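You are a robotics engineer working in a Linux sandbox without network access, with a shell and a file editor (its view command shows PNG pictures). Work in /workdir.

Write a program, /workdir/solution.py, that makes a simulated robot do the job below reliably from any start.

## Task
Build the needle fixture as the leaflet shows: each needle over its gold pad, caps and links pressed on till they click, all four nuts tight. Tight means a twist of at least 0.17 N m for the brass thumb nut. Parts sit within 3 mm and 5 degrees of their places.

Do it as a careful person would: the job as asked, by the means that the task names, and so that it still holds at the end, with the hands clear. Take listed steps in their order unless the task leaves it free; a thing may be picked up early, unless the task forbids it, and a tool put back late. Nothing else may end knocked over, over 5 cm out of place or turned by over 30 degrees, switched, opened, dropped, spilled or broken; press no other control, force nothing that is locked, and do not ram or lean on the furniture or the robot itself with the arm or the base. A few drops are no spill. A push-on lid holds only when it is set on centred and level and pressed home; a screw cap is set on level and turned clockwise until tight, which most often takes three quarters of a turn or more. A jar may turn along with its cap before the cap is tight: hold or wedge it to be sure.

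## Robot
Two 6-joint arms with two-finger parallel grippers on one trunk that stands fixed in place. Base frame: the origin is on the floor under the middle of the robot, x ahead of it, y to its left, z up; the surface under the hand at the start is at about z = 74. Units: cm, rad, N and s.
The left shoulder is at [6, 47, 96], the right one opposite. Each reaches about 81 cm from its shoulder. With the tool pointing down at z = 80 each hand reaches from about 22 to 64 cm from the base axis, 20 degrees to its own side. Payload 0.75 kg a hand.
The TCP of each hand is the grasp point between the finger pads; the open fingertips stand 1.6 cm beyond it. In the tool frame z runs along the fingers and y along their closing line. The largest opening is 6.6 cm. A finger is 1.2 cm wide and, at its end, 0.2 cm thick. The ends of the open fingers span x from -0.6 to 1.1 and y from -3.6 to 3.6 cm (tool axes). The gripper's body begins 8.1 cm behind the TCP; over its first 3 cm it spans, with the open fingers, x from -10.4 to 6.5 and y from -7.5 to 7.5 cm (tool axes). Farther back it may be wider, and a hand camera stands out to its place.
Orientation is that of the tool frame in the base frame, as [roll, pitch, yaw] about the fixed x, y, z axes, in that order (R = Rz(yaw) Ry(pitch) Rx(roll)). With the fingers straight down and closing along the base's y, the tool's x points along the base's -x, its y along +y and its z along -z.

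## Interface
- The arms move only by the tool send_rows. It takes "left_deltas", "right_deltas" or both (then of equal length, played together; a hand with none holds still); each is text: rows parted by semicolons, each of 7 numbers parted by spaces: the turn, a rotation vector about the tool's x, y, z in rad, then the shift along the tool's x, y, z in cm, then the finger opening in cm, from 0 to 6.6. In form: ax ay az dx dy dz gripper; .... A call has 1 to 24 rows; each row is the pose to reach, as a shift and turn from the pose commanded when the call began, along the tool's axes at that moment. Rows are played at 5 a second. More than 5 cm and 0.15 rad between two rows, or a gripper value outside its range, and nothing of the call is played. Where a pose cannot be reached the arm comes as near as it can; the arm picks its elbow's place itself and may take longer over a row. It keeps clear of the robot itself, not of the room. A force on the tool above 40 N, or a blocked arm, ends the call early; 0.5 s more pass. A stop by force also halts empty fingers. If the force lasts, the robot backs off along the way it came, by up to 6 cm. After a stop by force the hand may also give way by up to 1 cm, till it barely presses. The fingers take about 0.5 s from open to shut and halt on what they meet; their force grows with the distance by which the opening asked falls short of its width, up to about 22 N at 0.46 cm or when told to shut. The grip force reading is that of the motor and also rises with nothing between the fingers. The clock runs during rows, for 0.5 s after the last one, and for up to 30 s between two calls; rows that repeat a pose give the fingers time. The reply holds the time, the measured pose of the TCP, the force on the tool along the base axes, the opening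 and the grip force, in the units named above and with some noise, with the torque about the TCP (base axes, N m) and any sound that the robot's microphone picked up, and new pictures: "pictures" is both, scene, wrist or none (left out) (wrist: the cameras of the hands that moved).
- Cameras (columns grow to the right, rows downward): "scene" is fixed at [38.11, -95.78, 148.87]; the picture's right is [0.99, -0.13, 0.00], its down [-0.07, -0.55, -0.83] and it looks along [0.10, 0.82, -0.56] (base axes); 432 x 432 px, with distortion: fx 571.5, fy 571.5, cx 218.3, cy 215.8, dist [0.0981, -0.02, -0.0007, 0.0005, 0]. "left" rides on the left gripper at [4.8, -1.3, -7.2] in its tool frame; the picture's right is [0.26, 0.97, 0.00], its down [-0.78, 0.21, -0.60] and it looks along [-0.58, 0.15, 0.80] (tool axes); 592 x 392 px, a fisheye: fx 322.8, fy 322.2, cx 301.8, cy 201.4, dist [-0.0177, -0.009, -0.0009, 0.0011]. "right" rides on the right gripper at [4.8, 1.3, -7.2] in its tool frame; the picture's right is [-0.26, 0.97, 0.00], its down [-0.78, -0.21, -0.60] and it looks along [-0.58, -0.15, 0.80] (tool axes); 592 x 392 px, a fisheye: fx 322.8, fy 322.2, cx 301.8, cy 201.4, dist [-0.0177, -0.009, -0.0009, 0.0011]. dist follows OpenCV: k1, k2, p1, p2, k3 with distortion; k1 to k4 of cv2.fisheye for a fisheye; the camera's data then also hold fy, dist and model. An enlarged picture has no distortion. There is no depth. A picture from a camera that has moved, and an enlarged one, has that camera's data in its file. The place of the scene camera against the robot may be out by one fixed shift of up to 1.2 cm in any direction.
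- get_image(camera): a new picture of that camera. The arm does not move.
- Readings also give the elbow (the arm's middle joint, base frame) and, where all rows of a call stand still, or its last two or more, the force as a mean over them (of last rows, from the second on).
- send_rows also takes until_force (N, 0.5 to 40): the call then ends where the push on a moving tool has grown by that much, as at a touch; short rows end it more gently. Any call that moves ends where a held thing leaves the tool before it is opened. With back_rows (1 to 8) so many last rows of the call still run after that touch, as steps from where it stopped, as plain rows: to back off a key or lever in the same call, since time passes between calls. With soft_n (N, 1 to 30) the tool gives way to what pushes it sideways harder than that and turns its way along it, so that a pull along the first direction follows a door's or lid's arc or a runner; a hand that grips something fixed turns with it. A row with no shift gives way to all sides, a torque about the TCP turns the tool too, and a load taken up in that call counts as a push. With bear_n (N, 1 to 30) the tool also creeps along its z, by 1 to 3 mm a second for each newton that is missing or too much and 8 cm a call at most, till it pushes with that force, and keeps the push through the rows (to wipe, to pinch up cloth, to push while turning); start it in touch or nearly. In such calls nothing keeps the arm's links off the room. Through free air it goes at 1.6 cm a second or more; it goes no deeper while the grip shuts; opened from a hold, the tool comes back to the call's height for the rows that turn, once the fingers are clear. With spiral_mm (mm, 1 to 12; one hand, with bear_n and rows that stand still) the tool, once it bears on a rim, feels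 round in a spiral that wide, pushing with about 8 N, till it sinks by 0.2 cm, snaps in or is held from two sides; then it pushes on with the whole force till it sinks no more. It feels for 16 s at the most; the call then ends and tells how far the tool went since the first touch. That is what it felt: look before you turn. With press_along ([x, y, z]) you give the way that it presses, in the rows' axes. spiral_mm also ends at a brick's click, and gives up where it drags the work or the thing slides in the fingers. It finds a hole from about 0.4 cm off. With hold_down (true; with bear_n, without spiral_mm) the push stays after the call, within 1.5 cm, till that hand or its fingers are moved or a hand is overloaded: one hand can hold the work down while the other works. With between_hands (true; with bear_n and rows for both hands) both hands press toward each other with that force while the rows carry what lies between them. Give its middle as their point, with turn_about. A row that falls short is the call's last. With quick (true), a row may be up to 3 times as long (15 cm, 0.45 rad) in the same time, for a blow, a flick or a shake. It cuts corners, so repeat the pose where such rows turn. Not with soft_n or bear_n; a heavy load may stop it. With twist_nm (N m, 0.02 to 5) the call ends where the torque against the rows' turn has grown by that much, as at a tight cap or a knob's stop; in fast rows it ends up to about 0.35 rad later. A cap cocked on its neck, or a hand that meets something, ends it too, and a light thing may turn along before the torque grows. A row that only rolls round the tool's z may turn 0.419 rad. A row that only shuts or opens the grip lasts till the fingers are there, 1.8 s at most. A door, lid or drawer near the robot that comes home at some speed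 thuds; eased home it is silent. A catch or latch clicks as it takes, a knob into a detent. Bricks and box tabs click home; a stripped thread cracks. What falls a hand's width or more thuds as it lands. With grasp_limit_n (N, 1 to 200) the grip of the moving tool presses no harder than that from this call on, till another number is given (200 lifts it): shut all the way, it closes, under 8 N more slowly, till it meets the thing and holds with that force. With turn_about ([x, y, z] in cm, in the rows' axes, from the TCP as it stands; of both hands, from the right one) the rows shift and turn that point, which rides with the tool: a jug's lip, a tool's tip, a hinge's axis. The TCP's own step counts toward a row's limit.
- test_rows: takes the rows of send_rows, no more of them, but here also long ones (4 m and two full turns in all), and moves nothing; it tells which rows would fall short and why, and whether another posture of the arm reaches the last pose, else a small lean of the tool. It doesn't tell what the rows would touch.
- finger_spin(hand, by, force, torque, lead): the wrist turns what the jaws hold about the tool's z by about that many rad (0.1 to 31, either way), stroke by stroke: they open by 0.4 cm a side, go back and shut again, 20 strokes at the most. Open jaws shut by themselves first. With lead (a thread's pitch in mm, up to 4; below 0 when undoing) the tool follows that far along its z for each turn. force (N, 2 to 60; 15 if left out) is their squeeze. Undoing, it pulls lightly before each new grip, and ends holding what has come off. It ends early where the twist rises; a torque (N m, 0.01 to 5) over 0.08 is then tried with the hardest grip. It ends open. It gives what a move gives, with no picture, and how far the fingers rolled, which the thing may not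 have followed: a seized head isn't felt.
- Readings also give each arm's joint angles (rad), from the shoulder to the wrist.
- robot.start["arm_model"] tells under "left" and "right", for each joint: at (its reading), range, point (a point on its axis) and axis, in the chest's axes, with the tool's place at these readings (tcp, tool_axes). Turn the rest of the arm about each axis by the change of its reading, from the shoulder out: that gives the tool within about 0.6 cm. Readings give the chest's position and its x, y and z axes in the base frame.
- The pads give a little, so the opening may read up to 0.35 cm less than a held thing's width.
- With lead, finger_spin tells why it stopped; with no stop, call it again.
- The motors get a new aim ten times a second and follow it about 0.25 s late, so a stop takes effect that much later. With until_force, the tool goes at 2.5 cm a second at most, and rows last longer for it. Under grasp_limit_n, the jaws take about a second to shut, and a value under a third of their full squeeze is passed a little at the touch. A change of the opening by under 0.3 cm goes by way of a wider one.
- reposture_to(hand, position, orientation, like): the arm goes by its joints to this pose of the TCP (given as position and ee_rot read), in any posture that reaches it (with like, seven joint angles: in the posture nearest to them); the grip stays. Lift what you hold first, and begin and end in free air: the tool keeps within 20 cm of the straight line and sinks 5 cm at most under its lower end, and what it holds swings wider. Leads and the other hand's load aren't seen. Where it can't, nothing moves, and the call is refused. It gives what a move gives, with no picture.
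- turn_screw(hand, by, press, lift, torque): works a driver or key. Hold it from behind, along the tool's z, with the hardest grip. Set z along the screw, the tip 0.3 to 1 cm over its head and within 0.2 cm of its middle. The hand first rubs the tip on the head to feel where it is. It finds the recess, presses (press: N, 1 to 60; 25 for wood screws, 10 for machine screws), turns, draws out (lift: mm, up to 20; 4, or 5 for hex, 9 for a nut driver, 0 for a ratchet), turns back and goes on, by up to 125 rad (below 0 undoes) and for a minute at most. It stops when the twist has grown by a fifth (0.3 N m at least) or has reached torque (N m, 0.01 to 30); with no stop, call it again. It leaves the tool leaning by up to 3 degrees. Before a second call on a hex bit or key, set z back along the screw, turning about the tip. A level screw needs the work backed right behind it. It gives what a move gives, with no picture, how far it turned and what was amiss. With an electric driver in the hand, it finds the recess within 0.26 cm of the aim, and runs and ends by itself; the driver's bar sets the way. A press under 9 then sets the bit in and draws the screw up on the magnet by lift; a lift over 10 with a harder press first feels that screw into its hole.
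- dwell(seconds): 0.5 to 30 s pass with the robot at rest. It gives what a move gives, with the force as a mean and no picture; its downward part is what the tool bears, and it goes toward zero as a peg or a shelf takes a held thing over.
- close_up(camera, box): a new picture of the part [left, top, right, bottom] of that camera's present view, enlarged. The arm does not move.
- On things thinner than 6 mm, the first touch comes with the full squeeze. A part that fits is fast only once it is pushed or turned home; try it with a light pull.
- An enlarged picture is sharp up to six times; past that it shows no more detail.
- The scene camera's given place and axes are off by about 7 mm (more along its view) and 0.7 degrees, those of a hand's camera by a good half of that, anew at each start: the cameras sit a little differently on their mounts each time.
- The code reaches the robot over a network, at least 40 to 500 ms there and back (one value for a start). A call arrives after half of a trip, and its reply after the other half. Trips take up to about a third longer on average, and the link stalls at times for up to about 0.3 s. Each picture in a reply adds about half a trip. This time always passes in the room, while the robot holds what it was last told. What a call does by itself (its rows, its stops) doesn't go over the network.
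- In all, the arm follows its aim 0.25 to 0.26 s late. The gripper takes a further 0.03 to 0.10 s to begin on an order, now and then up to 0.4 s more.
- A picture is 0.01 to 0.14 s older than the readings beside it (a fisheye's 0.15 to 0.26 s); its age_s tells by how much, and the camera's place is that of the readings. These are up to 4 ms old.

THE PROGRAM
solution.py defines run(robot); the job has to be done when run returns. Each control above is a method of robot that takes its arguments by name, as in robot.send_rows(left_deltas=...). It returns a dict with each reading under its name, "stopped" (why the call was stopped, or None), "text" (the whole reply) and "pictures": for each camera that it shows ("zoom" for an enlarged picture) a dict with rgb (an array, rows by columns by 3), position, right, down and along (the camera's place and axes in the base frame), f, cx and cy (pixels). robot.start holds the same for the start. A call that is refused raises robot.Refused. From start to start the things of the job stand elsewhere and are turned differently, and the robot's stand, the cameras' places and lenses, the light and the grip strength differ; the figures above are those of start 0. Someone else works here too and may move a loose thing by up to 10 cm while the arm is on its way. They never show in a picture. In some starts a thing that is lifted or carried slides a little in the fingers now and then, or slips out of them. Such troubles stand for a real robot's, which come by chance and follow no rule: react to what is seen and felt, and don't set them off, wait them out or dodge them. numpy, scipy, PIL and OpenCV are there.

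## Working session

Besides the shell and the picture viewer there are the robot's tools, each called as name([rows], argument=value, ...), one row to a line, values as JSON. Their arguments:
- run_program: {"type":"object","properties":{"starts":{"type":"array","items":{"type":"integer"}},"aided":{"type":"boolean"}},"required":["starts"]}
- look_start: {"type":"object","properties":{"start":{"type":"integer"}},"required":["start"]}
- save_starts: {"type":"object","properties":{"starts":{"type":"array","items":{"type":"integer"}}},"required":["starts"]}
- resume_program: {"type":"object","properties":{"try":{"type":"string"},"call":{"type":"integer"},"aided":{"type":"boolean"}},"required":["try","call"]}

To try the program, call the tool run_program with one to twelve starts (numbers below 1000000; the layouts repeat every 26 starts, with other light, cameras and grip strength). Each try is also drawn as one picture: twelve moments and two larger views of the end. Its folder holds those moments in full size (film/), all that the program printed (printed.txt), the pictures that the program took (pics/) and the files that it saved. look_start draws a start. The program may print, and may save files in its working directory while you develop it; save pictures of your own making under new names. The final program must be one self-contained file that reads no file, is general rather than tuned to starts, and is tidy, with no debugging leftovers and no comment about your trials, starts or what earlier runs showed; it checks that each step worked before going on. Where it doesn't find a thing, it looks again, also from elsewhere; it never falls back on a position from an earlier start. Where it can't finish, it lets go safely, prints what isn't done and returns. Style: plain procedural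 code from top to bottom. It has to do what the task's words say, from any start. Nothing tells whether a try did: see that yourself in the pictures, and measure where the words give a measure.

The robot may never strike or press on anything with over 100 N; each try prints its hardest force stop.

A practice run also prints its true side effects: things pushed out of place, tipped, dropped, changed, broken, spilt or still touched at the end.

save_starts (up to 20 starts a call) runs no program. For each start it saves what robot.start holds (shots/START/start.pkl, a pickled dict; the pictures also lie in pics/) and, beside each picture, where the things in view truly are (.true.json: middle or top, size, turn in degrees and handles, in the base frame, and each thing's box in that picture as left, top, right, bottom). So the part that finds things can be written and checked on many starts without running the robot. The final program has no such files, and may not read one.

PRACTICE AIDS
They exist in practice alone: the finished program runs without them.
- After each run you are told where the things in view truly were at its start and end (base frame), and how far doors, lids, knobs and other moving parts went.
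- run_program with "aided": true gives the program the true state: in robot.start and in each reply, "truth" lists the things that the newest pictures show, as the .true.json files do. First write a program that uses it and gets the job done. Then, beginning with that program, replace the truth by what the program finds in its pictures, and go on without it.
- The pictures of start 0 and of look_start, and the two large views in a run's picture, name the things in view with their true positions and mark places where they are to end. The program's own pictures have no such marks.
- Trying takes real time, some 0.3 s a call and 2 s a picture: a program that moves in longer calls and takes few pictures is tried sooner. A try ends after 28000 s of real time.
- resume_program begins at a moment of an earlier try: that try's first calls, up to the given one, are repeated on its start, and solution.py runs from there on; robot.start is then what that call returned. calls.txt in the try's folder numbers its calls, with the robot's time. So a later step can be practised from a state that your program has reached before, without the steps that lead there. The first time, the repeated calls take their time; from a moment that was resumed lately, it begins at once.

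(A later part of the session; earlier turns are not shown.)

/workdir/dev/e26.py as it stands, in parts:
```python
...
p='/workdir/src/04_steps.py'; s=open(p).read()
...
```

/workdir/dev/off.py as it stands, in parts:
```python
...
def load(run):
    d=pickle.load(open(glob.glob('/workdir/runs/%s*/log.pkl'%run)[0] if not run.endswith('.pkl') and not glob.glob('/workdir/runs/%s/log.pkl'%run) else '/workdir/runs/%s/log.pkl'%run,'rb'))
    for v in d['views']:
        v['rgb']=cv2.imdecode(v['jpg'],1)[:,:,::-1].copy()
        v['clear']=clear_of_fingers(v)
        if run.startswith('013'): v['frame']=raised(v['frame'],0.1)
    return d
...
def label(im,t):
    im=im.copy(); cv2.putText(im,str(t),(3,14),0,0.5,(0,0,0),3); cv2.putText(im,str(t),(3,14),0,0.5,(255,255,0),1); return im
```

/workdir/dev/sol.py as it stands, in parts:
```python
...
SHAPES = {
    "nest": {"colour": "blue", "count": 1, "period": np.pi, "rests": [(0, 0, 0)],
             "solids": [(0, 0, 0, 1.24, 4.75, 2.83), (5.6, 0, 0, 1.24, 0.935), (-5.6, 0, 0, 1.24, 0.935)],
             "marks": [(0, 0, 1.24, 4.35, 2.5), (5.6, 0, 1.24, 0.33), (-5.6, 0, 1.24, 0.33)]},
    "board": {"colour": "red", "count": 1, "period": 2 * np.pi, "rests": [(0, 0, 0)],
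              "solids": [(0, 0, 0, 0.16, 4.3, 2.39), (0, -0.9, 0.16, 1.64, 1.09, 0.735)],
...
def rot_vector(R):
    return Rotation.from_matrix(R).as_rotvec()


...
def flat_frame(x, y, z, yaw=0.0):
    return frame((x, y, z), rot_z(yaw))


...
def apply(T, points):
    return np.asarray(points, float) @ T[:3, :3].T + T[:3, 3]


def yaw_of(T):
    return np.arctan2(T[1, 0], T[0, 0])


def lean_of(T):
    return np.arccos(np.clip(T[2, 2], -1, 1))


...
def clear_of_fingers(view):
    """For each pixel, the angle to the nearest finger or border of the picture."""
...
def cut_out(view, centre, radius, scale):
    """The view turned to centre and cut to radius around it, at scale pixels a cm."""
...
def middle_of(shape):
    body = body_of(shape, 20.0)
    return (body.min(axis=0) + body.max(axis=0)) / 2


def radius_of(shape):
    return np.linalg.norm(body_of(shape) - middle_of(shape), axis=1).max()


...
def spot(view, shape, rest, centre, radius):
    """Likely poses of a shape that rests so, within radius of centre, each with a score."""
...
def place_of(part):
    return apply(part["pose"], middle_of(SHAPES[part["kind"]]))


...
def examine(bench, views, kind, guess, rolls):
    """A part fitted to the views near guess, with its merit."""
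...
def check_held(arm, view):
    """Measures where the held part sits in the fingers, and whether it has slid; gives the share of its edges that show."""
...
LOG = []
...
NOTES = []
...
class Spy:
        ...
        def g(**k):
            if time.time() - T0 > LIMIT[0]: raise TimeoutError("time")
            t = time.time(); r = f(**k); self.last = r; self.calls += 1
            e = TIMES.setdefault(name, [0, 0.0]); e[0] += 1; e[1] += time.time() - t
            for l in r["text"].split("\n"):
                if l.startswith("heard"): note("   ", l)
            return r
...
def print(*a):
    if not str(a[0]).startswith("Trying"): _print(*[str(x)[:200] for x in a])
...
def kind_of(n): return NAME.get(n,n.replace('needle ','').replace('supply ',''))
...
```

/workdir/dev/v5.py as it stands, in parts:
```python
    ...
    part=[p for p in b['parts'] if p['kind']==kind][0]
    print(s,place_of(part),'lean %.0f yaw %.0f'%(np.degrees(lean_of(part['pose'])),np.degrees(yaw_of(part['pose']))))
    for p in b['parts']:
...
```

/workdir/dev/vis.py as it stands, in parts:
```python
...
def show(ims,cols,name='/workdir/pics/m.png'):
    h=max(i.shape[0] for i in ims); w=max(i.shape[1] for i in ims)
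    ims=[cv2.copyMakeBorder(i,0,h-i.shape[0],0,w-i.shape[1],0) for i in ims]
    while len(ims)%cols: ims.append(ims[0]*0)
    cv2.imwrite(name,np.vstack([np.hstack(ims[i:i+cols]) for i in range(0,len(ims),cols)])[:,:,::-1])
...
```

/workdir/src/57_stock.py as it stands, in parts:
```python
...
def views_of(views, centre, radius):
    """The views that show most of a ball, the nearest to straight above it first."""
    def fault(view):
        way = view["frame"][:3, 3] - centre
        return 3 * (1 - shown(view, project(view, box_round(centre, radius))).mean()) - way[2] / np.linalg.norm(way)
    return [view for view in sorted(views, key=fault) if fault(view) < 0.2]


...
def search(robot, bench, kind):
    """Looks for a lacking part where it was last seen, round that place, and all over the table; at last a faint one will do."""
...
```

View /workdir/pics/m.png

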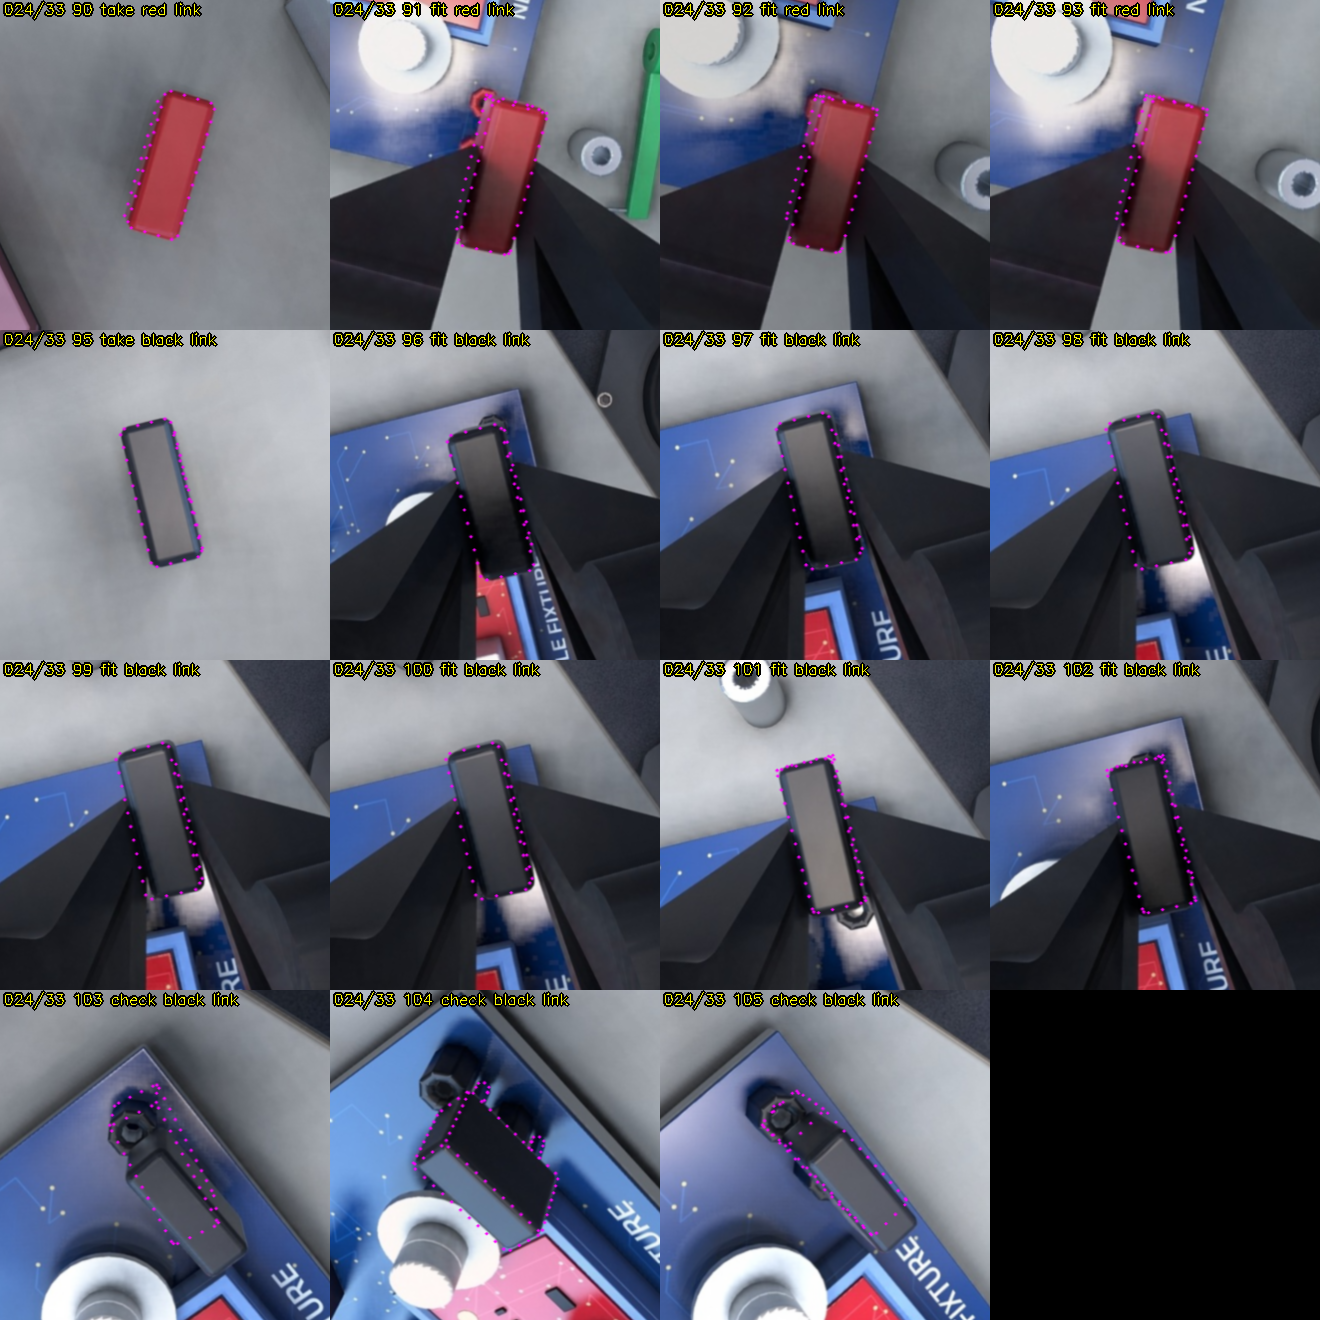

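```bash
cd /workdir/dev && cat > y14.py <<'EOF'
from off import *
import sol
variants={'box':([(0, 0, 1.15, 3.05, 1.45, 0.53)],[]),
 'cham':([(0, 0, 1.2, 2.95, 1.45, 0.53)],[(0,0,3.05,1.33,0.39)]),
 'cham2':([(0, 0, 1.2, 2.95, 1.47, 0.535)],[(0,0,3.05,1.35,0.41)]),
}
pins=[(0.95, 0, 0, 1.13, 0.15), (-0.95, 0, 0, 1.13, 0.15)]
res={k:[] for k in variants}
for run in sorted(glob.glob('/workdir/runs/02[34]_start*')):
    try: d=pickle.load(open(run+'/log.pkl','rb'))
    except Exception: continue
    prev=None
    for v in d['views']:
        if v['tag'].startswith('fit') and 'link' in v['tag'] and v['held'] and prev is not None and prev['tag'].startswith('take'):
            v['rgb']=cv2.imdecode(v['jpg'],1)[:,:,::-1].copy(); v['clear']=clear_of_fingers(v)
            out=[]
            for name,(so,ma) in variants.items():
                k=v['held']['kind']; SHAPES[k]['solids']=so+pins; SHAPES[k]['marks']=ma
                arm={'held':copy.deepcopy(v['held']),'tip':v['tip'],'width':v['width']}
                sol.LOG[:]=[{}]*400; sol.NOTES[:]=[]
                s=check_held(arm,v); g=arm['held']['grip']; p=arm['held']['pose']
                o=np.r_[apply(p-v['held']['pose'],g['touch']),np.degrees(rot_vector(p[:3,:3]@g['frame'][:3,:3]))[1]]
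                res[name].append(np.r_[s,o])
                out.append(sol.NOTES[-1].split('[')[1].split(']')[0]+' -> '+'%5.2f %5.2f %5.2f %5.1f'%tuple(o))
            eye=apply(inv(v['held']['pose']),inv(v['tip'])[:3,3])-[0,0,2.4]
            print(run[-11:],v['n'],k[:3],'%3.0f'%np.degrees(np.arccos(eye[2]/np.linalg.norm(eye))),' | '.join(out),flush=True)
        prev=v
for k,r in res.items():
    r=np.array(r); print(k,r.mean(0),np.abs(r).mean(0))
EOF
python3 y14.py
```

```text
024_start12 95 red  29 0.7  0.7  0.66 0.35 ->  0.09  0.02  0.00  -0.2 | 0.7  0.7  0.7  0.43 ->  0.05 -0.00  0.00  -0.2 | 0.72 0.68 0.68 0.43 ->  0.03 -0.00  0.00  -0.2
024_start12 102 bla  28 0.56 0.58 0.57 0.44 -> -0.02  0.02  0.08   0.0 | 0.63 0.6  0.57 0.4  -> -0.04  0.01  0.00   0.0 | 0.55 0.55 0.54 0.49 -> -0.02  0.02  0.00   0.0
024_start13 189 red  28 0.53 0.54 0.54 0.43 -> -0.10  0.04  0.16  -0.4 | 0.63 0.61 0.61 0.53 -> -0.07  0.02  0.00  -0.4 | 0.55 0.54 0.54 0.45 -> -0.09  0.02  0.00  -0.4
024_start13 193 bla  20 0.5  0.34 0.32 0.41 ->  0.12  0.07  0.00  -0.3 | 0.42 0.48 0.48 0.35 -> -0.02  0.00  0.11  -0.3 | 0.44 0.44 0.44 0.36 -> -0.10 -0.02  0.25  -0.3
024_start15 182 red  31 0.7  0.66 0.66 0.56 ->  0.04  0.02  0.00   0.2 | 0.73 0.7  0.7  0.53 -> -0.00  0.00  0.00   0.2 | 0.71 0.68 0.68 0.63 -> -0.02 -0.00  0.00   0.2
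024_start15 187 bla  33 0.64 0.62 0.62 0.55 ->  0.13  0.04  0.00  -0.4 | 0.54 0.5  0.5  0.46 ->  0.09  0.01  0.00  -0.4 | 0.62 0.57 0.57 0.4  ->  0.08  0.02  0.00  -0.4
024_start16 93 red  45 0.62 0.69 0.7  0.58 -> -0.18  0.01  0.21  -0.1 | 0.67 0.59 0.57 0.46 -> -0.13 -0.01  0.00  -0.1 | 0.68 0.61 0.58 0.38 -> -0.12 -0.01  0.00  -0.1
024_start16 99 bla  36 0.62 0.49 0.48 0.51 -> -0.02  0.02  0.00   0.1 | 0.48 0.49 0.48 0.52 -> -0.03  0.02 -0.03   1.3 | 0.49 0.46 0.44 0.46 -> -0.03  0.01  0.00   0.1
024_start18 98 red  39 0.6  0.59 0.59 0.53 ->  0.14 -0.01  0.00  -0.4 | 0.51 0.5  0.5  0.48 ->  0.10 -0.01  0.00  -0.4 | 0.5  0.44 0.43 0.45 ->  0.14  0.00  0.00  -0.4
024_start18 104 bla  37 0.65 0.64 0.64 0.6  ->  0.01  0.04  0.00   0.2 | 0.61 0.57 0.57 0.59 -> -0.03  0.02  0.00   0.2 | 0.6  0.57 0.57 0.57 -> -0.03  0.02  0.00   0.2
024_start19 99 red  30 0.66 0.61 0.61 0.57 ->  0.10  0.02  0.00   0.1 | 0.71 0.66 0.66 0.58 ->  0.05  0.00  0.00   0.1 | 0.68 0.66 0.66 0.58 ->  0.04 -0.00  0.00   0.1
024_start19 102 bla  15 0.4  0.37 0.14 0.17 ->  0.23 -0.07  0.00  -0.6 | 0.61 0.48 0.48 0.44 ->  0.21  0.01  0.00  -0.6 | 0.5  0.44 0.45 0.61 ->  0.09 -0.03 -0.04 -10.8
024_start28 92 red  28 0.65 0.63 0.63 0.57 ->  0.03  0.02  0.00  -0.0 | 0.65 0.61 0.61 0.55 -> -0.02 -0.00  0.00  -0.0 | 0.65 0.6  0.6  0.56 -> -0.04 -0.00  0.00  -0.0
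024_start28 107 bla  20 0.28 0.44 0.44 0.21 ->  0.01 -0.00  0.16  -0.1 | 0.48 0.42 0.42 0.29 ->  0.05  0.01  0.00  -0.1 | 0.36 0.41 0.41 0.31 -> -0.03 -0.02  0.15  -0.1
/024_start3 87 red  48 0.6  0.57 0.57 0.5  -> -0.05  0.07  0.00  -0.1 | 0.7  0.6  0.58 0.54 -> -0.05  0.05  0.00  -0.1 | 0.69 0.63 0.64 0.58 -> -0.06  0.06  0.00  -0.1
/024_start3 92 bla  31 0.48 0.46 0.46 0.56 ->  0.10  0.02  0.07  -2.8 | 0.55 0.52 0.52 0.5  ->  0.04  0.01  0.00   0.0 | 0.52 0.53 0.53 0.45 -> -0.02 -0.01  0.10   0.0
024_start32 106 red  30 0.45 0.5  0.47 0.22 -> -0.19  0.07  0.37  -0.1 | 0.59 0.44 0.44 0.24 ->  0.01  0.01  0.00  -0.1 | 0.59 0.39 0.44 0.43 -> -0.00  0.00  0.00  -0.1
024_start32 111 bla  17 0.38 0.44 0.19 0.67 -> -0.39 -0.01  0.35 -15.0 | 0.59 0.53 0.53 0.34 -> -0.21  0.01  0.00  -0.4 | 0.44 0.5  0.49 0.31 -> -0.29 -0.02  0.18  -0.4
024_start33 91 red  14 0.44 0.46 0.44 0.33 -> -0.03  0.02  0.41   0.2 | 0.59 0.49 0.5  0.41 ->  0.13 -0.03  0.00   0.2 | 0.55 0.48 0.47 0.39 ->  0.12 -0.01  0.00   0.2
024_start33 96 bla  12 0.42 0.46 0.46 0.48 ->  0.17 -0.00 -0.02  -1.2 | 0.49 0.52 0.52 0.52 ->  0.18 -0.00 -0.06  -1.0 | 0.55 0.52 0.53 0.51 ->  0.15 -0.01  0.00   0.1
024_start34 94 red  22 0.53 0.57 0.57 0.46 ->  0.04  0.01  0.17   0.1 | 0.56 0.55 0.55 0.41 ->  0.08  0.01  0.00   0.1 | 0.54 0.51 0.51 0.42 ->  0.13  0.02  0.00   0.1
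024_start34 99 bla  35 0.64 0.6  0.6  0.54 -> -0.13  0.01  0.00   0.0 | 0.63 0.61 0.61 0.54 -> -0.17 -0.01  0.00   0.0 | 0.61 0.57 0.56 0.54 -> -0.18 -0.01  0.00   0.0
024_start43 150 red  31 0.53 0.42 0.42 0.38 ->  0.02  0.02  0.00  -0.0 | 0.54 0.51 0.51 0.5  -> -0.03  0.01  0.00  -0.0 | 0.53 0.51 0.51 0.42 -> -0.04 -0.00  0.00  -0.0
024_start43 161 bla  30 0.61 0.61 0.61 0.31 -> -0.02  0.03  0.00   0.1 | 0.54 0.5  0.5  0.41 -> -0.05  0.02  0.00   0.1 | 0.56 0.45 0.45 0.4  -> -0.07  0.02  0.00   0.1
box [ 0.583  0.005  0.019  0.082 -0.861] [0.583 0.098 0.027 0.083 0.963]
cham [ 0.596  0.005  0.006  0.001 -0.074] [0.596 0.077 0.011 0.008 0.279]
cham2 [ 0.578 -0.014  0.002  0.027 -0.501] [0.578 0.079 0.014 0.03  0.618]
```

```bash
cd /workdir/runs && python3 - <<'EOF'
import glob,re
from collections import Counter
C={}
for f in sorted(glob.glob('02[234]_start*/notes.txt')):
    kind=None; n=0; pr=0
    for l in open(f):
        m=re.search(r' take (.*?) (left|right) ',l)
        if m: kind=m.group(1).split()[-1]; n=0; pr=0; chk=0
        if kind is None: continue
        if re.search(r'  off \[',l): pass
        m=re.search(r'sink to (-?[\d.]+)',l)
        if m and abs(float(m.group(1))-{'nest':1.6,'board':-0.2,'cap':0.4,'link':0.55,'pillar':3.4,'arm':1.0,'nut':0.45}[kind])<0.01: n+=1
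        if ' press 8' in l: pr+=1
        if 'FITTED' in l or "won't go" in l or "isn't in place" in l:
            C.setdefault(kind,Counter())[(n,'ok' if 'FITTED' in l else 'wont' if 'won' in l else 'notin')]+=1
            if kind in('cap','link') and pr>1: print(f,l.strip(),n,pr)
for k,c in C.items(): print(k,sorted(c.items()))
EOF
```

```text
022_start6/notes.txt 481 1713 TROUBLE the black link isn't in place 1 2
024_start33/notes.txt 387 1613 TROUBLE the black link isn't in place 3 2
nest [((1, 'ok'), 12), ((2, 'ok'), 7), ((3, 'ok'), 1)]
board [((1, 'ok'), 20)]
cap [((1, 'ok'), 34), ((2, 'ok'), 2), ((3, 'ok'), 3), ((4, 'ok'), 1)]
link [((1, 'notin'), 2), ((1, 'ok'), 25), ((2, 'ok'), 12), ((3, 'notin'), 1), ((3, 'ok'), 1)]
pillar [((1, 'ok'), 57), ((2, 'ok'), 7), ((3, 'ok'), 3), ((4, 'ok'), 1), ((4, 'wont'), 1), ((5, 'wont'), 1), ((7, 'wont'), 1)]
arm [((1, 'ok'), 50), ((2, 'ok'), 7), ((3, 'ok'), 1), ((7, 'wont'), 2)]
nut [((1, 'ok'), 47)]
```

```bash
cd /workdir/dev && cat b1.py; cat y9.py; python3 - <<'EOF'
from off import *
for r in ('024_start43','023_start17','024_start3'):
    d=pickle.load(open('/workdir/runs/%s/log.pkl'%r,'rb'))
    print(r,[(t['name'],t['centre'],t.get('yaw'),t.get('size')) for t in d['truth'] if 'black needle' in t['name']])
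    print([(v['n'],v['tag']) for v in d['views'] if v['tag']=='inspect'])
EOF
grep -n "black arm" ../runs/024_start43/notes.txt | head -40
```

```text
from off import *
import sol, multiprocessing as mp
KIND=sys.argv[1].replace('_',' ')
def prep(vs):
    for v in vs:
        if 'rgb' not in v: v['rgb']=cv2.imdecode(v['jpg'],1)[:,:,::-1].copy(); v['clear']=clear_of_fingers(v)
    return vs
def aim(v,z=75.2):
    T=v['frame']; w=T[:3,:3]@[(v['rgb'].shape[1]/2-v['cx'])/v['f'],(v['rgb'].shape[0]/2-v['cy'])/v['f'],1]; return T[:3,3]+w*(z-T[2,3])/w[2]
def one(f):
    run=f.split('/')[-2]; d=pickle.load(open(f,'rb')); b=d['snap'].get('ready')
    if not b: return run+' -'
    end=min([c for c in d['snap'] if c!='ready'] or [9999]); b['doubts']=[]; b['bare']=np.zeros(MAP_SIZE,bool); b['tried']=[]
    base=[t for t in d['truth'] if t['name']=='fixture base'][0]; tr=[t for t in d['truth'] if kind_of(t['name'])==KIND]
    if not tr: return run+' no truth'
    M=b['first plate']@inv(flat_frame(base['centre'][0],base['centre'][1],75.1,np.radians(base['yaw']+90))); c=apply(M,tr[0]['centre'])
    vs=prep([v for v in d['views'] if 'target' in v][:14]); ins=prep([v for v in d['views'] if v['tag']=='inspect' and v['call']<=end])
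    b['parts']=[p for p in b['parts'] if p['kind']!=KIND]; log=[]
    def inspect(robot,bench,part):
        near=[i for i in range(len(ins)-1) if all(np.linalg.norm((aim(v)-place_of(part))[:2])<3.0 for v in ins[i:i+2])]
        if not near: log.append('(%.2f no views, off %.1f)'%(part['merit'],np.linalg.norm(place_of(part)-c))); return dict(part,merit=part['merit']-0.15)
        r=examine(bench,ins[near[0]:near[0]+2],KIND,part['pose'],4); log.append('(%.2f off %.1f -> %.2f off %.1f)'%(part['merit'],np.linalg.norm(place_of(part)-c),r['merit'],np.linalg.norm(place_of(r)-c))); return r
    sol.inspect=inspect; t=time.time()
    take_stock(None,b,vs,KIND,False,FOUND)
    got=[p for p in b['parts'] if p['kind']==KIND]
    res='MISSING' if not got else '%s %.2f off %.2f lean %.0f'%('ok' if np.linalg.norm(place_of(got[0])-c)<0.6 else 'WRONG',got[0]['merit'],np.linalg.norm(place_of(got[0])-c),np.degrees(lean_of(got[0]['pose'])))
    return '%s %s %s %.0fs'%(run[1:].replace('_start','/'),res,' '.join(log) if 'ok' not in res or len(log)>1 else '',time.time()-t)
if __name__=='__main__':
    fs=[f for g in sys.argv[2:] for f in sorted(glob.glob('/workdir/runs/%s/log.pkl'%g.replace('/','_start')))]
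    with mp.Pool(2) as p:
        for r in p.imap(one,fs): print(r,flush=True)
from off import *
# y9.py R run:x,y,z:from_call ... : the search views round a place
ims=[]; R=float(sys.argv[1])
for arg in sys.argv[2:]:
    run,c,a=arg.split(':'); c=np.array(c.split(','),float); d=pickle.load(open('/workdir/runs/%s/log.pkl'%run.replace('/','_start'),'rb'))
    vs=[v for v in d['views'] if v['call']>=int(a) and ('target' in v or v['tag']=='inspect')]
    for v in vs: v['rgb']=cv2.imdecode(v['jpg'],1)[:,:,::-1].copy(); v['clear']=clear_of_fingers(v)
    for v in views_of(vs,c,R*0.6)[:8:2]:
        k=cut_out(v,c,R,150/R); ims.append(label(k['rgb'].clip(0,255).astype(np.uint8)[:300,:300],'%s %d %s c%d'%(run,v['n'],v['tag'],v['call'])))
    while len(ims)%4: ims.append(np.zeros((300,300,3),np.uint8))
show(ims,4)
024_start43 [('black needle arm', [48.8, -0.7, 75.1], 172.0, [1.8, 9.0, 2.1])]
[(44, 'inspect'), (45, 'inspect'), (46, 'inspect'), (47, 'inspect'), (48, 'inspect'), (49, 'inspect'), (78, 'inspect'), (79, 'inspect'), (80, 'inspect'), (81, 'inspect'), (82, 'inspect'), (83, 'inspect'), (112, 'inspect'), (113, 'inspect'), (114, 'inspect'), (115, 'inspect'), (116, 'inspect'), (117, 'inspect'), (118, 'inspect'), (119, 'inspect'), (225, 'inspect'), (226, 'inspect'), (255, 'inspect'), (256, 'inspect'), (257, 'inspect'), (258, 'inspect'), (259, 'inspect'), (260, 'inspect'), (261, 'inspect'), (262, 'inspect')]
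023_start17 [('black needle arm', [48.8, -0.7, 75.1], 172.0, [1.8, 9.0, 2.1])]
[(44, 'inspect'), (45, 'inspect'), (46, 'inspect'), (47, 'inspect'), (48, 'inspect'), (49, 'inspect'), (50, 'inspect'), (51, 'inspect'), (52, 'inspect'), (53, 'inspect'), (82, 'inspect'), (83, 'inspect'), (84, 'inspect'), (85, 'inspect'), (114, 'inspect'), (115, 'inspect')]
024_start3 [('black needle arm', [39.2, 4.6, 74.9], 74.0, [1.8, 9.0, 2.1])]
[(44, 'inspect'), (45, 'inspect'), (46, 'inspect'), (47, 'inspect'), (48, 'inspect'), (49, 'inspect'), (50, 'inspect'), (51, 'inspect'), (128, 'inspect'), (129, 'inspect'), (152, 'inspect'), (153, 'inspect'), (160, 'inspect'), (161, 'inspect')]
54: 106  628 search black arm 14
104: 161  997 inspect black arm 0.50 -> 0.39 [48.6 -1.1 76.2] lean 90
109: 168 1019 inspect black arm 0.40 -> 0.15 [53.7  3.9 76.1] lean 104
113: 172 1033 inspect black arm 0.40 -> 0.28 [39.7 17.9 75.7] lean 53
114: 172 1034 search black arm 14
157: 227 1305 inspect black arm 0.52 -> 0.31 [49.2 -0.8 76.2] lean 97
160: 231 1321 inspect black arm 0.42 -> 0.32 [66.2 -8.4 76.4] lean 65
163: 235 1333 inspect black arm 0.41 -> 0.33 [67.4 -8.6 76.6] lean 113
168: 242 1353 inspect black arm 0.39 -> 0.31 [43.6  2.6 75.4] lean 73
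511: 669 2658 search black arm 14
568: 721 2869 inspect black arm 0.39 -> 0.24 [ 65.2 -29.   76.9] lean 52
569: 721 2869 search black arm 14
609: 773 3070 inspect black arm 0.44 -> 0.34 [66.1 -8.4 76.6] lean 66
612: 777 3081 inspect black arm 0.44 -> 0.32 [66.1 -8.3 76.6] lean 64
615: 781 3092 inspect black arm 0.42 -> 0.22 [54.9 -2.4 74.1] lean 57
618: 785 3104 inspect black arm 0.40 -> 0.36 [66.2 -8.4 76.4] lean 63
631:LookupError: no black arm is to be found
```

```bash
cd /workdir/dev && cat > y15.py <<'EOF'
from off import *
ims=[]
for run,ns,c in (('024_start43',[78,79,112,113],[48.8,-0.7,75.1]),('023_start17',None,[48.8,-0.7,75.1]),('024_start43',None,[48.8,-0.7,75.1]),('024_start3',[48,49,50,51],[39.2,4.6,74.9])):
    d=pickle.load(open('/workdir/runs/%s/log.pkl'%run,'rb'))
    vs=[v for v in d['views'] if (v['n'] in ns if ns else 'target' in v and v['n']<44)]
    for v in vs: v['rgb']=cv2.imdecode(v['jpg'],1)[:,:,::-1].copy(); v['clear']=clear_of_fingers(v)
    for v in (vs if ns else views_of(vs,np.array(c),4)[:4]):
        k=cut_out(v,np.array(c),6.5,165/6.5); ims.append(label((255*(k['rgb']/255)**0.7).clip(0,255).astype(np.uint8)[:330,:330],'%s %d %s'%(run,v['n'],v['tag'])))
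    while len(ims)%4: ims.append(np.zeros((330,330,3),np.uint8))
show(ims,4)
EOF
python3 y15.py
```

```text
(no output)
```

View /workdir/pics/m.png

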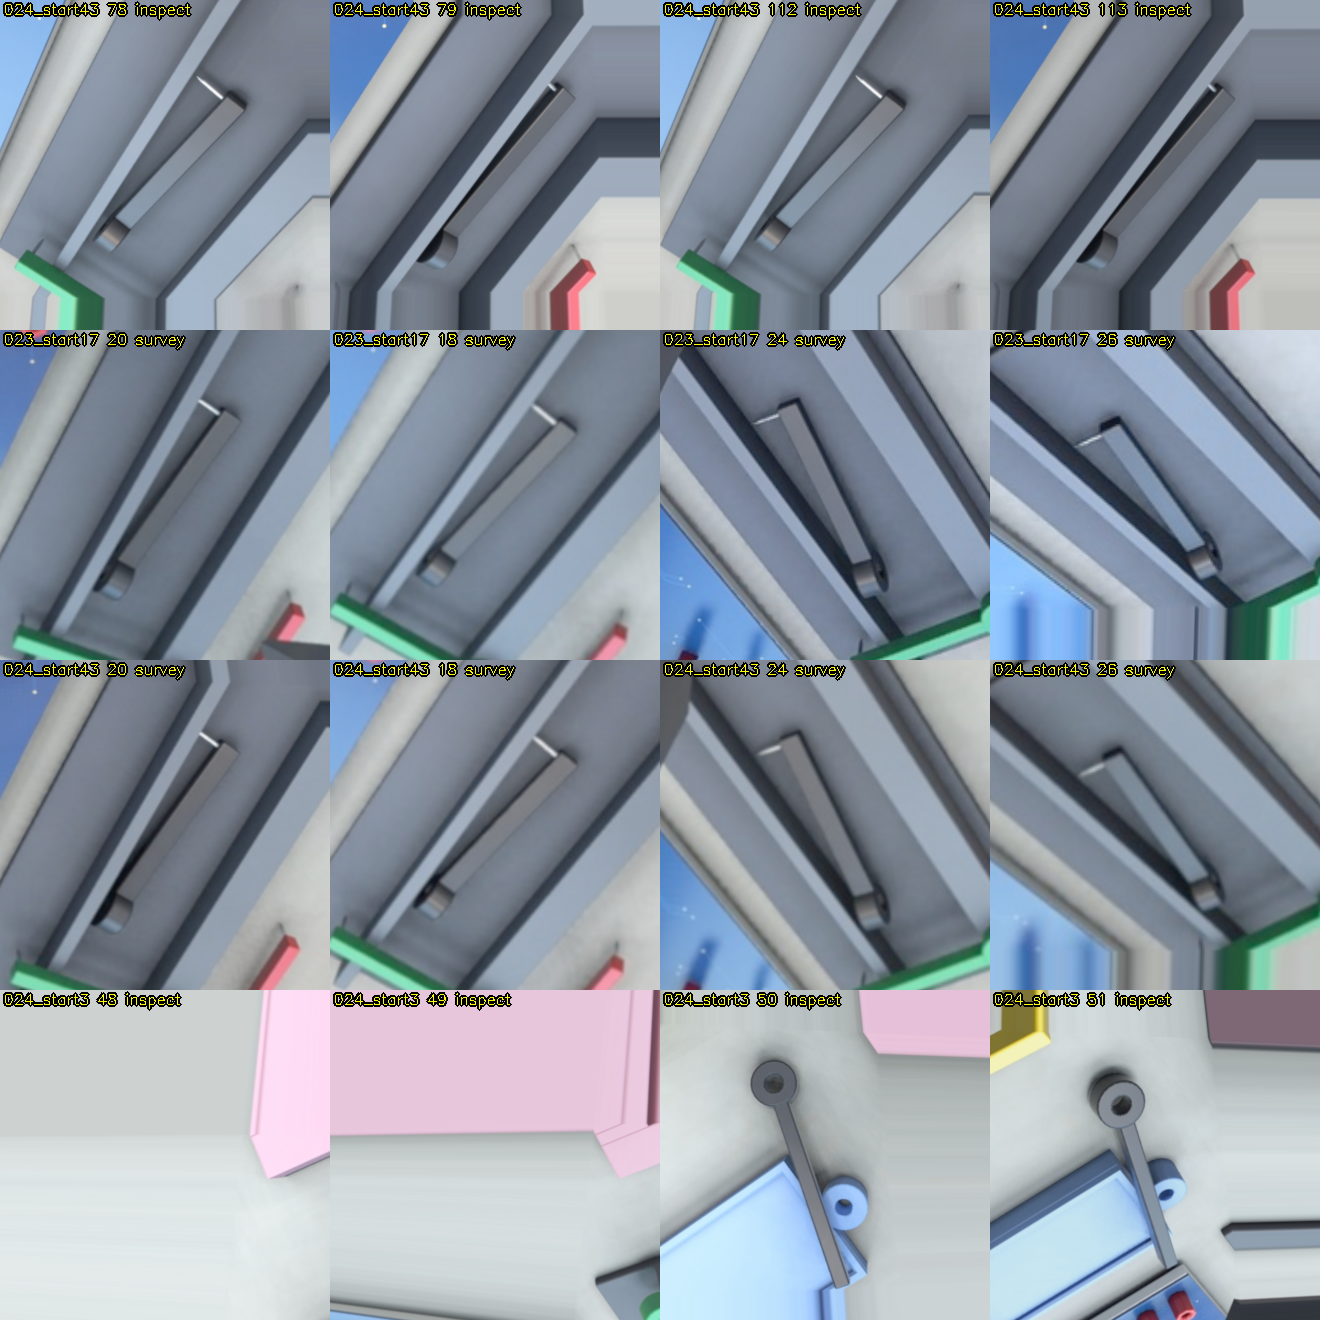

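```bash
cd /workdir/dev && cat > y16.py <<'EOF'
from off import *
import sol
K='black arm'; shape=SHAPES[K]
for run in sys.argv[1:]:
    d=pickle.load(open('/workdir/runs/%s/log.pkl'%run.replace('/','_start'),'rb')); b=d['snap']['ready']
    base=[t for t in d['truth'] if t['name']=='fixture base'][0]; tr=[t for t in d['truth'] if kind_of(t['name'])==K]
    M=b['first plate']@inv(flat_frame(base['centre'][0],base['centre'][1],75.1,np.radians(base['yaw']+90))); c=apply(M,tr[0]['centre'])
    b['parts']=[p for p in b['parts'] if p['kind']!=K]
    vs=[v for v in d['views'] if 'target' in v][:14]
    for v in vs: v['rgb']=cv2.imdecode(v['jpg'],1)[:,:,::-1].copy(); v['clear']=clear_of_fingers(v)
    for rest in shape['rests']:
        spots=sorted([(s,p,v) for v in vs for s,p in spot(v,shape,rest,v['target'],11)],key=lambda i:-i[0])
        cs=[apply(p,middle_of(shape)) for s,p,v in spots]
        print(run,np.round(rest,2),len(spots),'top',[round(float(s),2) for s,_,_ in spots[:12]])
        for i,(s,p,v) in enumerate(spots):
            if np.linalg.norm((cs[i]-c)[:2])<1.5 and i<150:
                second=views_of([o for o in vs if o is not v],cs[i],0.8*radius_of(shape))[:1]
                f=examine(b,[v]+second,K,p,1 if lean_of(p)<1 else 2)
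                print('    rank',i,'score %.2f'%s,'view',v['n'],'off',(cs[i]-c).round(1),'yaw %.0f'%np.degrees(yaw_of(p)),'-> %.2f'%f['merit'],(place_of(f)-c).round(1),'lean %.0f yaw %.0f'%(np.degrees(lean_of(f['pose'])),np.degrees(yaw_of(f['pose']))),flush=True)
EOF
(python3 y16.py 024/43 > /tmp/a.txt &  python3 y16.py 023/17 024/3 > /tmp/b.txt; wait; cat /tmp/a.txt /tmp/b.txt)
```

```text
024/43 [ 0.   -0.16  0.  ] 236 top [0.61, 0.59, 0.57, 0.56, 0.56, 0.55, 0.55, 0.54, 0.54, 0.53, 0.53, 0.52]
    rank 17 score 0.50 view 22 off [ 0.3  0.4 -0.5] yaw 168 -> 0.34 [-0.   0.4 -0.6] lean 24 yaw 170
    rank 44 score 0.46 view 18 off [ 0.4 -0.9 -0.5] yaw -160 -> 0.27 [ 0.4 -1.  -0.7] lean 10 yaw -160
    rank 46 score 0.46 view 20 off [ 0.2 -0.8 -0.5] yaw -160 -> 0.10 [ 0.5 -0.8 -0.8] lean 13 yaw -160
    rank 50 score 0.45 view 24 off [ 0.5  0.4 -0.5] yaw 168 -> 0.29 [-0.   0.4 -0.6] lean 18 yaw 170
    rank 112 score 0.40 view 18 off [-1.3  0.4 -0.5] yaw 0 -> 0.26 [-0.4  0.2  0.2] lean 19 yaw -174
024/43 [0.  0.  0.9] 386 top [0.62, 0.6, 0.59, 0.59, 0.59, 0.58, 0.58, 0.58, 0.57, 0.57, 0.57, 0.57]
024/43 [1.57 0.07 0.  ] 461 top [0.75, 0.71, 0.71, 0.69, 0.68, 0.68, 0.67, 0.67, 0.66, 0.66, 0.64, 0.64]
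    rank 9 score 0.66 view 20 off [ 0.8  0.8 -0.5] yaw -4 -> 0.44 [-0.2  0.   0. ] lean 90 yaw 172
    rank 13 score 0.62 view 18 off [ 0.9  0.5 -0.5] yaw -4 -> 0.44 [-0.2  0.   0. ] lean 90 yaw 172
    rank 36 score 0.57 view 24 off [-0.1  0.5 -0.5] yaw 172 -> 0.52 [-0.1  0.1 -0. ] lean 90 yaw 171
    rank 43 score 0.56 view 18 off [ 0.2  0.4 -0.5] yaw 172 -> 0.44 [-0.2  0.   0. ] lean 90 yaw 172
    rank 60 score 0.52 view 22 off [-0.3  0.5 -0.5] yaw 172 -> 0.59 [-0.1  0.1 -0.1] lean 90 yaw 171
    rank 70 score 0.51 view 22 off [ 0.7  0.2 -0.5] yaw -20 -> 0.59 [-0.1  0.1 -0.1] lean 90 yaw 171
    rank 78 score 0.50 view 24 off [ 1.1  0.7 -0.5] yaw -12 -> 0.52 [-0.1  0.1 -0. ] lean 91 yaw 171
    rank 93 score 0.48 view 24 off [-0.7  0.2 -0.5] yaw 164 -> 0.52 [-0.1  0.1 -0.1] lean 86 yaw 172
    rank 94 score 0.48 view 18 off [-0.1 -0.3 -0.5] yaw 164 -> 0.44 [-0.2  0.   0. ] lean 90 yaw 172
    rank 101 score 0.47 view 18 off [-0.7  0.5 -0.5] yaw 172 -> 0.44 [-0.2  0.   0. ] lean 90 yaw 172
    rank 111 score 0.46 view 20 off [ 1.5  0.1 -0.5] yaw 0 -> 0.30 [ 2.1 -1.2  1.3] lean 101 yaw -4
024/43 [ 0.   -0.55  0.  ] 134 top [0.57, 0.53, 0.52, 0.52, 0.5, 0.5, 0.49, 0.49, 0.47, 0.46, 0.46, 0.46]
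    rank 22 score 0.44 view 22 off [-0.2  1.1  1.2] yaw 168 -> 0.35 [-0.   0.4 -0.5] lean 25 yaw 170
    rank 30 score 0.43 view 22 off [-0.2  0.5  1.2] yaw 176 -> 0.35 [-0.2  0.1 -0.1] lean 8 yaw 177
    rank 63 score 0.39 view 18 off [ 0.1 -1.2  1.2] yaw -160 -> 0.26 [ 0.4 -0.9 -0.3] lean 12 yaw -158
    rank 73 score 0.39 view 20 off [ 0.2 -1.2  1.2] yaw -160 -> 0.26 [ 0.4 -0.9 -0.2] lean 12 yaw -158
    rank 103 score 0.28 view 18 off [-0.2 -0.2  1.2] yaw -176 -> 0.22 [-0.1 -0.5  0.6] lean 28 yaw -176
    rank 114 score 0.21 view 20 off [ 0.2 -0.3  1.2] yaw -172 -> 0.25 [-0.4  0.2  0.3] lean 22 yaw -174
    rank 122 score 0.14 view 24 off [-0.3  0.2  1.2] yaw -180 -> 0.24 [-0.3 -0.2  0.1] lean 13 yaw -180
023/17 [ 0.   -0.16  0.  ] 209 top [0.6, 0.59, 0.58, 0.57, 0.57, 0.57, 0.56, 0.54, 0.54, 0.53, 0.53, 0.53]
    rank 15 score 0.51 view 20 off [ 0.3 -0.9 -0.5] yaw -160 -> -0.25 [ 0.8 -0.7 -1.5] lean 29 yaw -163
    rank 42 score 0.46 view 24 off [ 0.5  0.4 -0.5] yaw 168 -> 0.22 [ 0.   0.5 -0.8] lean 7 yaw 172
    rank 46 score 0.46 view 18 off [ 0.4 -1.1 -0.5] yaw -160 -> -0.26 [ 0.8 -0.7 -1.5] lean 30 yaw -163
    rank 70 score 0.43 view 18 off [ 0.1  0.1 -0.5] yaw -180 -> 0.26 [-0.4 -0.4  0.5] lean 24 yaw -180
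    rank 100 score 0.40 view 18 off [-1.3  0.4 -0.5] yaw 0 -> 0.08 [ 0.4  0.6 -1. ] lean 18 yaw 179
    rank 137 score 0.38 view 20 off [ 0.   0.3 -0.5] yaw -180 -> 0.27 [-0.4 -0.4  0.4] lean 24 yaw -180
    rank 139 score 0.38 view 22 off [-0.4  1.3 -0.5] yaw 168 -> 0.24 [ 0.   0.3 -0.9] lean 16 yaw 172
023/17 [0.  0.  0.9] 357 top [0.67, 0.64, 0.61, 0.61, 0.61, 0.6, 0.59, 0.59, 0.59, 0.59, 0.58, 0.57]
023/17 [1.57 0.07 0.  ] 410 top [0.72, 0.67, 0.67, 0.67, 0.65, 0.65, 0.64, 0.63, 0.63, 0.63, 0.61, 0.61]
    rank 7 score 0.63 view 20 off [ 0.8  0.8 -0.5] yaw -4 -> 0.46 [-0.2  0.   0.2] lean 91 yaw 172
    rank 18 score 0.59 view 18 off [ 0.9  0.5 -0.5] yaw -4 -> 0.46 [-0.2  0.   0.2] lean 91 yaw 172
    rank 41 score 0.55 view 22 off [-0.3  0.5 -0.5] yaw 172 -> 0.44 [-0.1  0.1 -0. ] lean 88 yaw 171
    rank 46 score 0.55 view 20 off [-0.7  0.7 -0.5] yaw 172 -> 0.46 [-0.2  0.   0.2] lean 91 yaw 172
    rank 51 score 0.54 view 18 off [ 0.2  0.3 -0.5] yaw 172 -> 0.46 [-0.2  0.   0.1] lean 91 yaw 172
    rank 70 score 0.51 view 22 off [ 0.6  0.8 -0.5] yaw -12 -> 0.44 [-0.1  0.1 -0. ] lean 88 yaw 171
    rank 85 score 0.49 view 24 off [-0.7  0.2 -0.5] yaw 164 -> 0.55 [-0.1  0.1 -0. ] lean 89 yaw 171
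    rank 87 score 0.48 view 20 off [ 0.9  0.1 -0.5] yaw 0 -> 0.44 [-0.2  0.1  0.1] lean 86 yaw 172
    rank 91 score 0.48 view 22 off [-1.2  0.2 -0.5] yaw 164 -> 0.44 [-0.1  0.1 -0. ] lean 89 yaw 171
    rank 100 score 0.47 view 18 off [-0.1 -0.3 -0.5] yaw 164 -> 0.47 [-0.2  0.   0.2] lean 92 yaw 172
    rank 109 score 0.46 view 24 off [ 0.9  0.8 -0.5] yaw -12 -> 0.55 [-0.1  0.1 -0. ] lean 89 yaw 171
023/17 [ 0.   -0.55  0.  ] 127 top [0.55, 0.54, 0.54, 0.51, 0.5, 0.49, 0.48, 0.48, 0.47, 0.47, 0.47, 0.47]
    rank 20 score 0.45 view 20 off [ 0.  -1.2  1.2] yaw -160 -> 0.12 [ 0.4 -0.7 -0.8] lean 12 yaw -163
    rank 55 score 0.39 view 18 off [-0.1 -1.2  1.2] yaw -160 -> 0.17 [ 0.3 -0.7 -0.7] lean 9 yaw -163
    rank 98 score 0.29 view 18 off [-0.2 -0.2  1.2] yaw -176 -> 0.30 [-0.4 -0.4  0.6] lean 25 yaw -179
    rank 107 score 0.19 view 20 off [-0.1 -0.5  1.2] yaw -172 -> 0.26 [-0.3 -0.2  0.3] lean 14 yaw -178
    rank 114 score 0.16 view 24 off [-0.3  0.2  1.2] yaw -180 -> 0.23 [-0.4 -0.2  0.2] lean 17 yaw -179
024/3 [ 0.   -0.16  0.  ] 237 top [0.73, 0.66, 0.64, 0.62, 0.61, 0.6, 0.6, 0.6, 0.6, 0.59, 0.58, 0.58]
    rank 0 score 0.73 view 18 off [ 0.1 -0.  -0.3] yaw -20 -> 0.55 [-0.2 -0.2 -1.1] lean 9 yaw -19
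    rank 8 score 0.60 view 30 off [-0.  -0.1 -0.3] yaw -20 -> 0.74 [ 0.1 -0.   0.1] lean 16 yaw -16
    rank 16 score 0.56 view 28 off [-0.3  0.1 -0.3] yaw -20 -> 0.56 [-0.2 -0.2 -1.1] lean 9 yaw -19
    rank 36 score 0.50 view 28 off [-0.2  1.1 -0.3] yaw -4 -> 0.53 [-0.2 -0.2 -1.1] lean 9 yaw -19
024/3 [0.  0.  0.9] 416 top [0.82, 0.72, 0.71, 0.68, 0.68, 0.66, 0.66, 0.65, 0.64, 0.64, 0.64, 0.64]
    rank 0 score 0.82 view 18 off [0.1 0.3 1. ] yaw -20 -> 0.75 [-0.  -0.2 -0.4] lean 9 yaw -18
    rank 1 score 0.72 view 30 off [-0.4 -0.4  1. ] yaw -8 -> 0.74 [ 0.1 -0.   0.1] lean 15 yaw -16
    rank 3 score 0.68 view 28 off [-1.   0.6  1. ] yaw -20 -> 0.75 [-0.  -0.2 -0.4] lean 8 yaw -18
024/3 [1.57 0.07 0.  ] 458 top [0.71, 0.71, 0.71, 0.69, 0.69, 0.68, 0.66, 0.66, 0.66, 0.65, 0.65, 0.64]
    rank 88 score 0.47 view 18 off [-0.6 -0.  -0.3] yaw 153 -> -0.53 [-0.9 -0.4 -1.6] lean 100 yaw -32
    rank 89 score 0.47 view 18 off [ 0.8  0.1 -0.3] yaw -27 -> 0.74 [ 0.  -0.2 -0.2] lean 14 yaw -18
    rank 100 score 0.45 view 30 off [-0.6 -0.1 -0.3] yaw -180 -> 0.65 [-0.  -0.1 -0.6] lean 4 yaw -19
024/3 [ 0.   -0.55  0.  ] 133 top [0.67, 0.62, 0.57, 0.56, 0.56, 0.56, 0.53, 0.53, 0.52, 0.51, 0.5, 0.5]
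    rank 0 score 0.67 view 18 off [-0.1  0.1  1.4] yaw -20 -> 0.74 [0.1 0.1 0.7] lean 20 yaw -15
    rank 1 score 0.62 view 30 off [-0.3 -0.1  1.4] yaw -8 -> 0.74 [ 0.1 -0.   0.1] lean 15 yaw -16
    rank 5 score 0.56 view 18 off [0.1 1.4 1.4] yaw 0 -> 0.74 [ 0.  -0.1 -0.1] lean 12 yaw -17
    rank 10 score 0.50 view 28 off [-0.9  0.4  1.4] yaw -20 -> 0.74 [ 0.  -0.1 -0. ] lean 12 yaw -17
```

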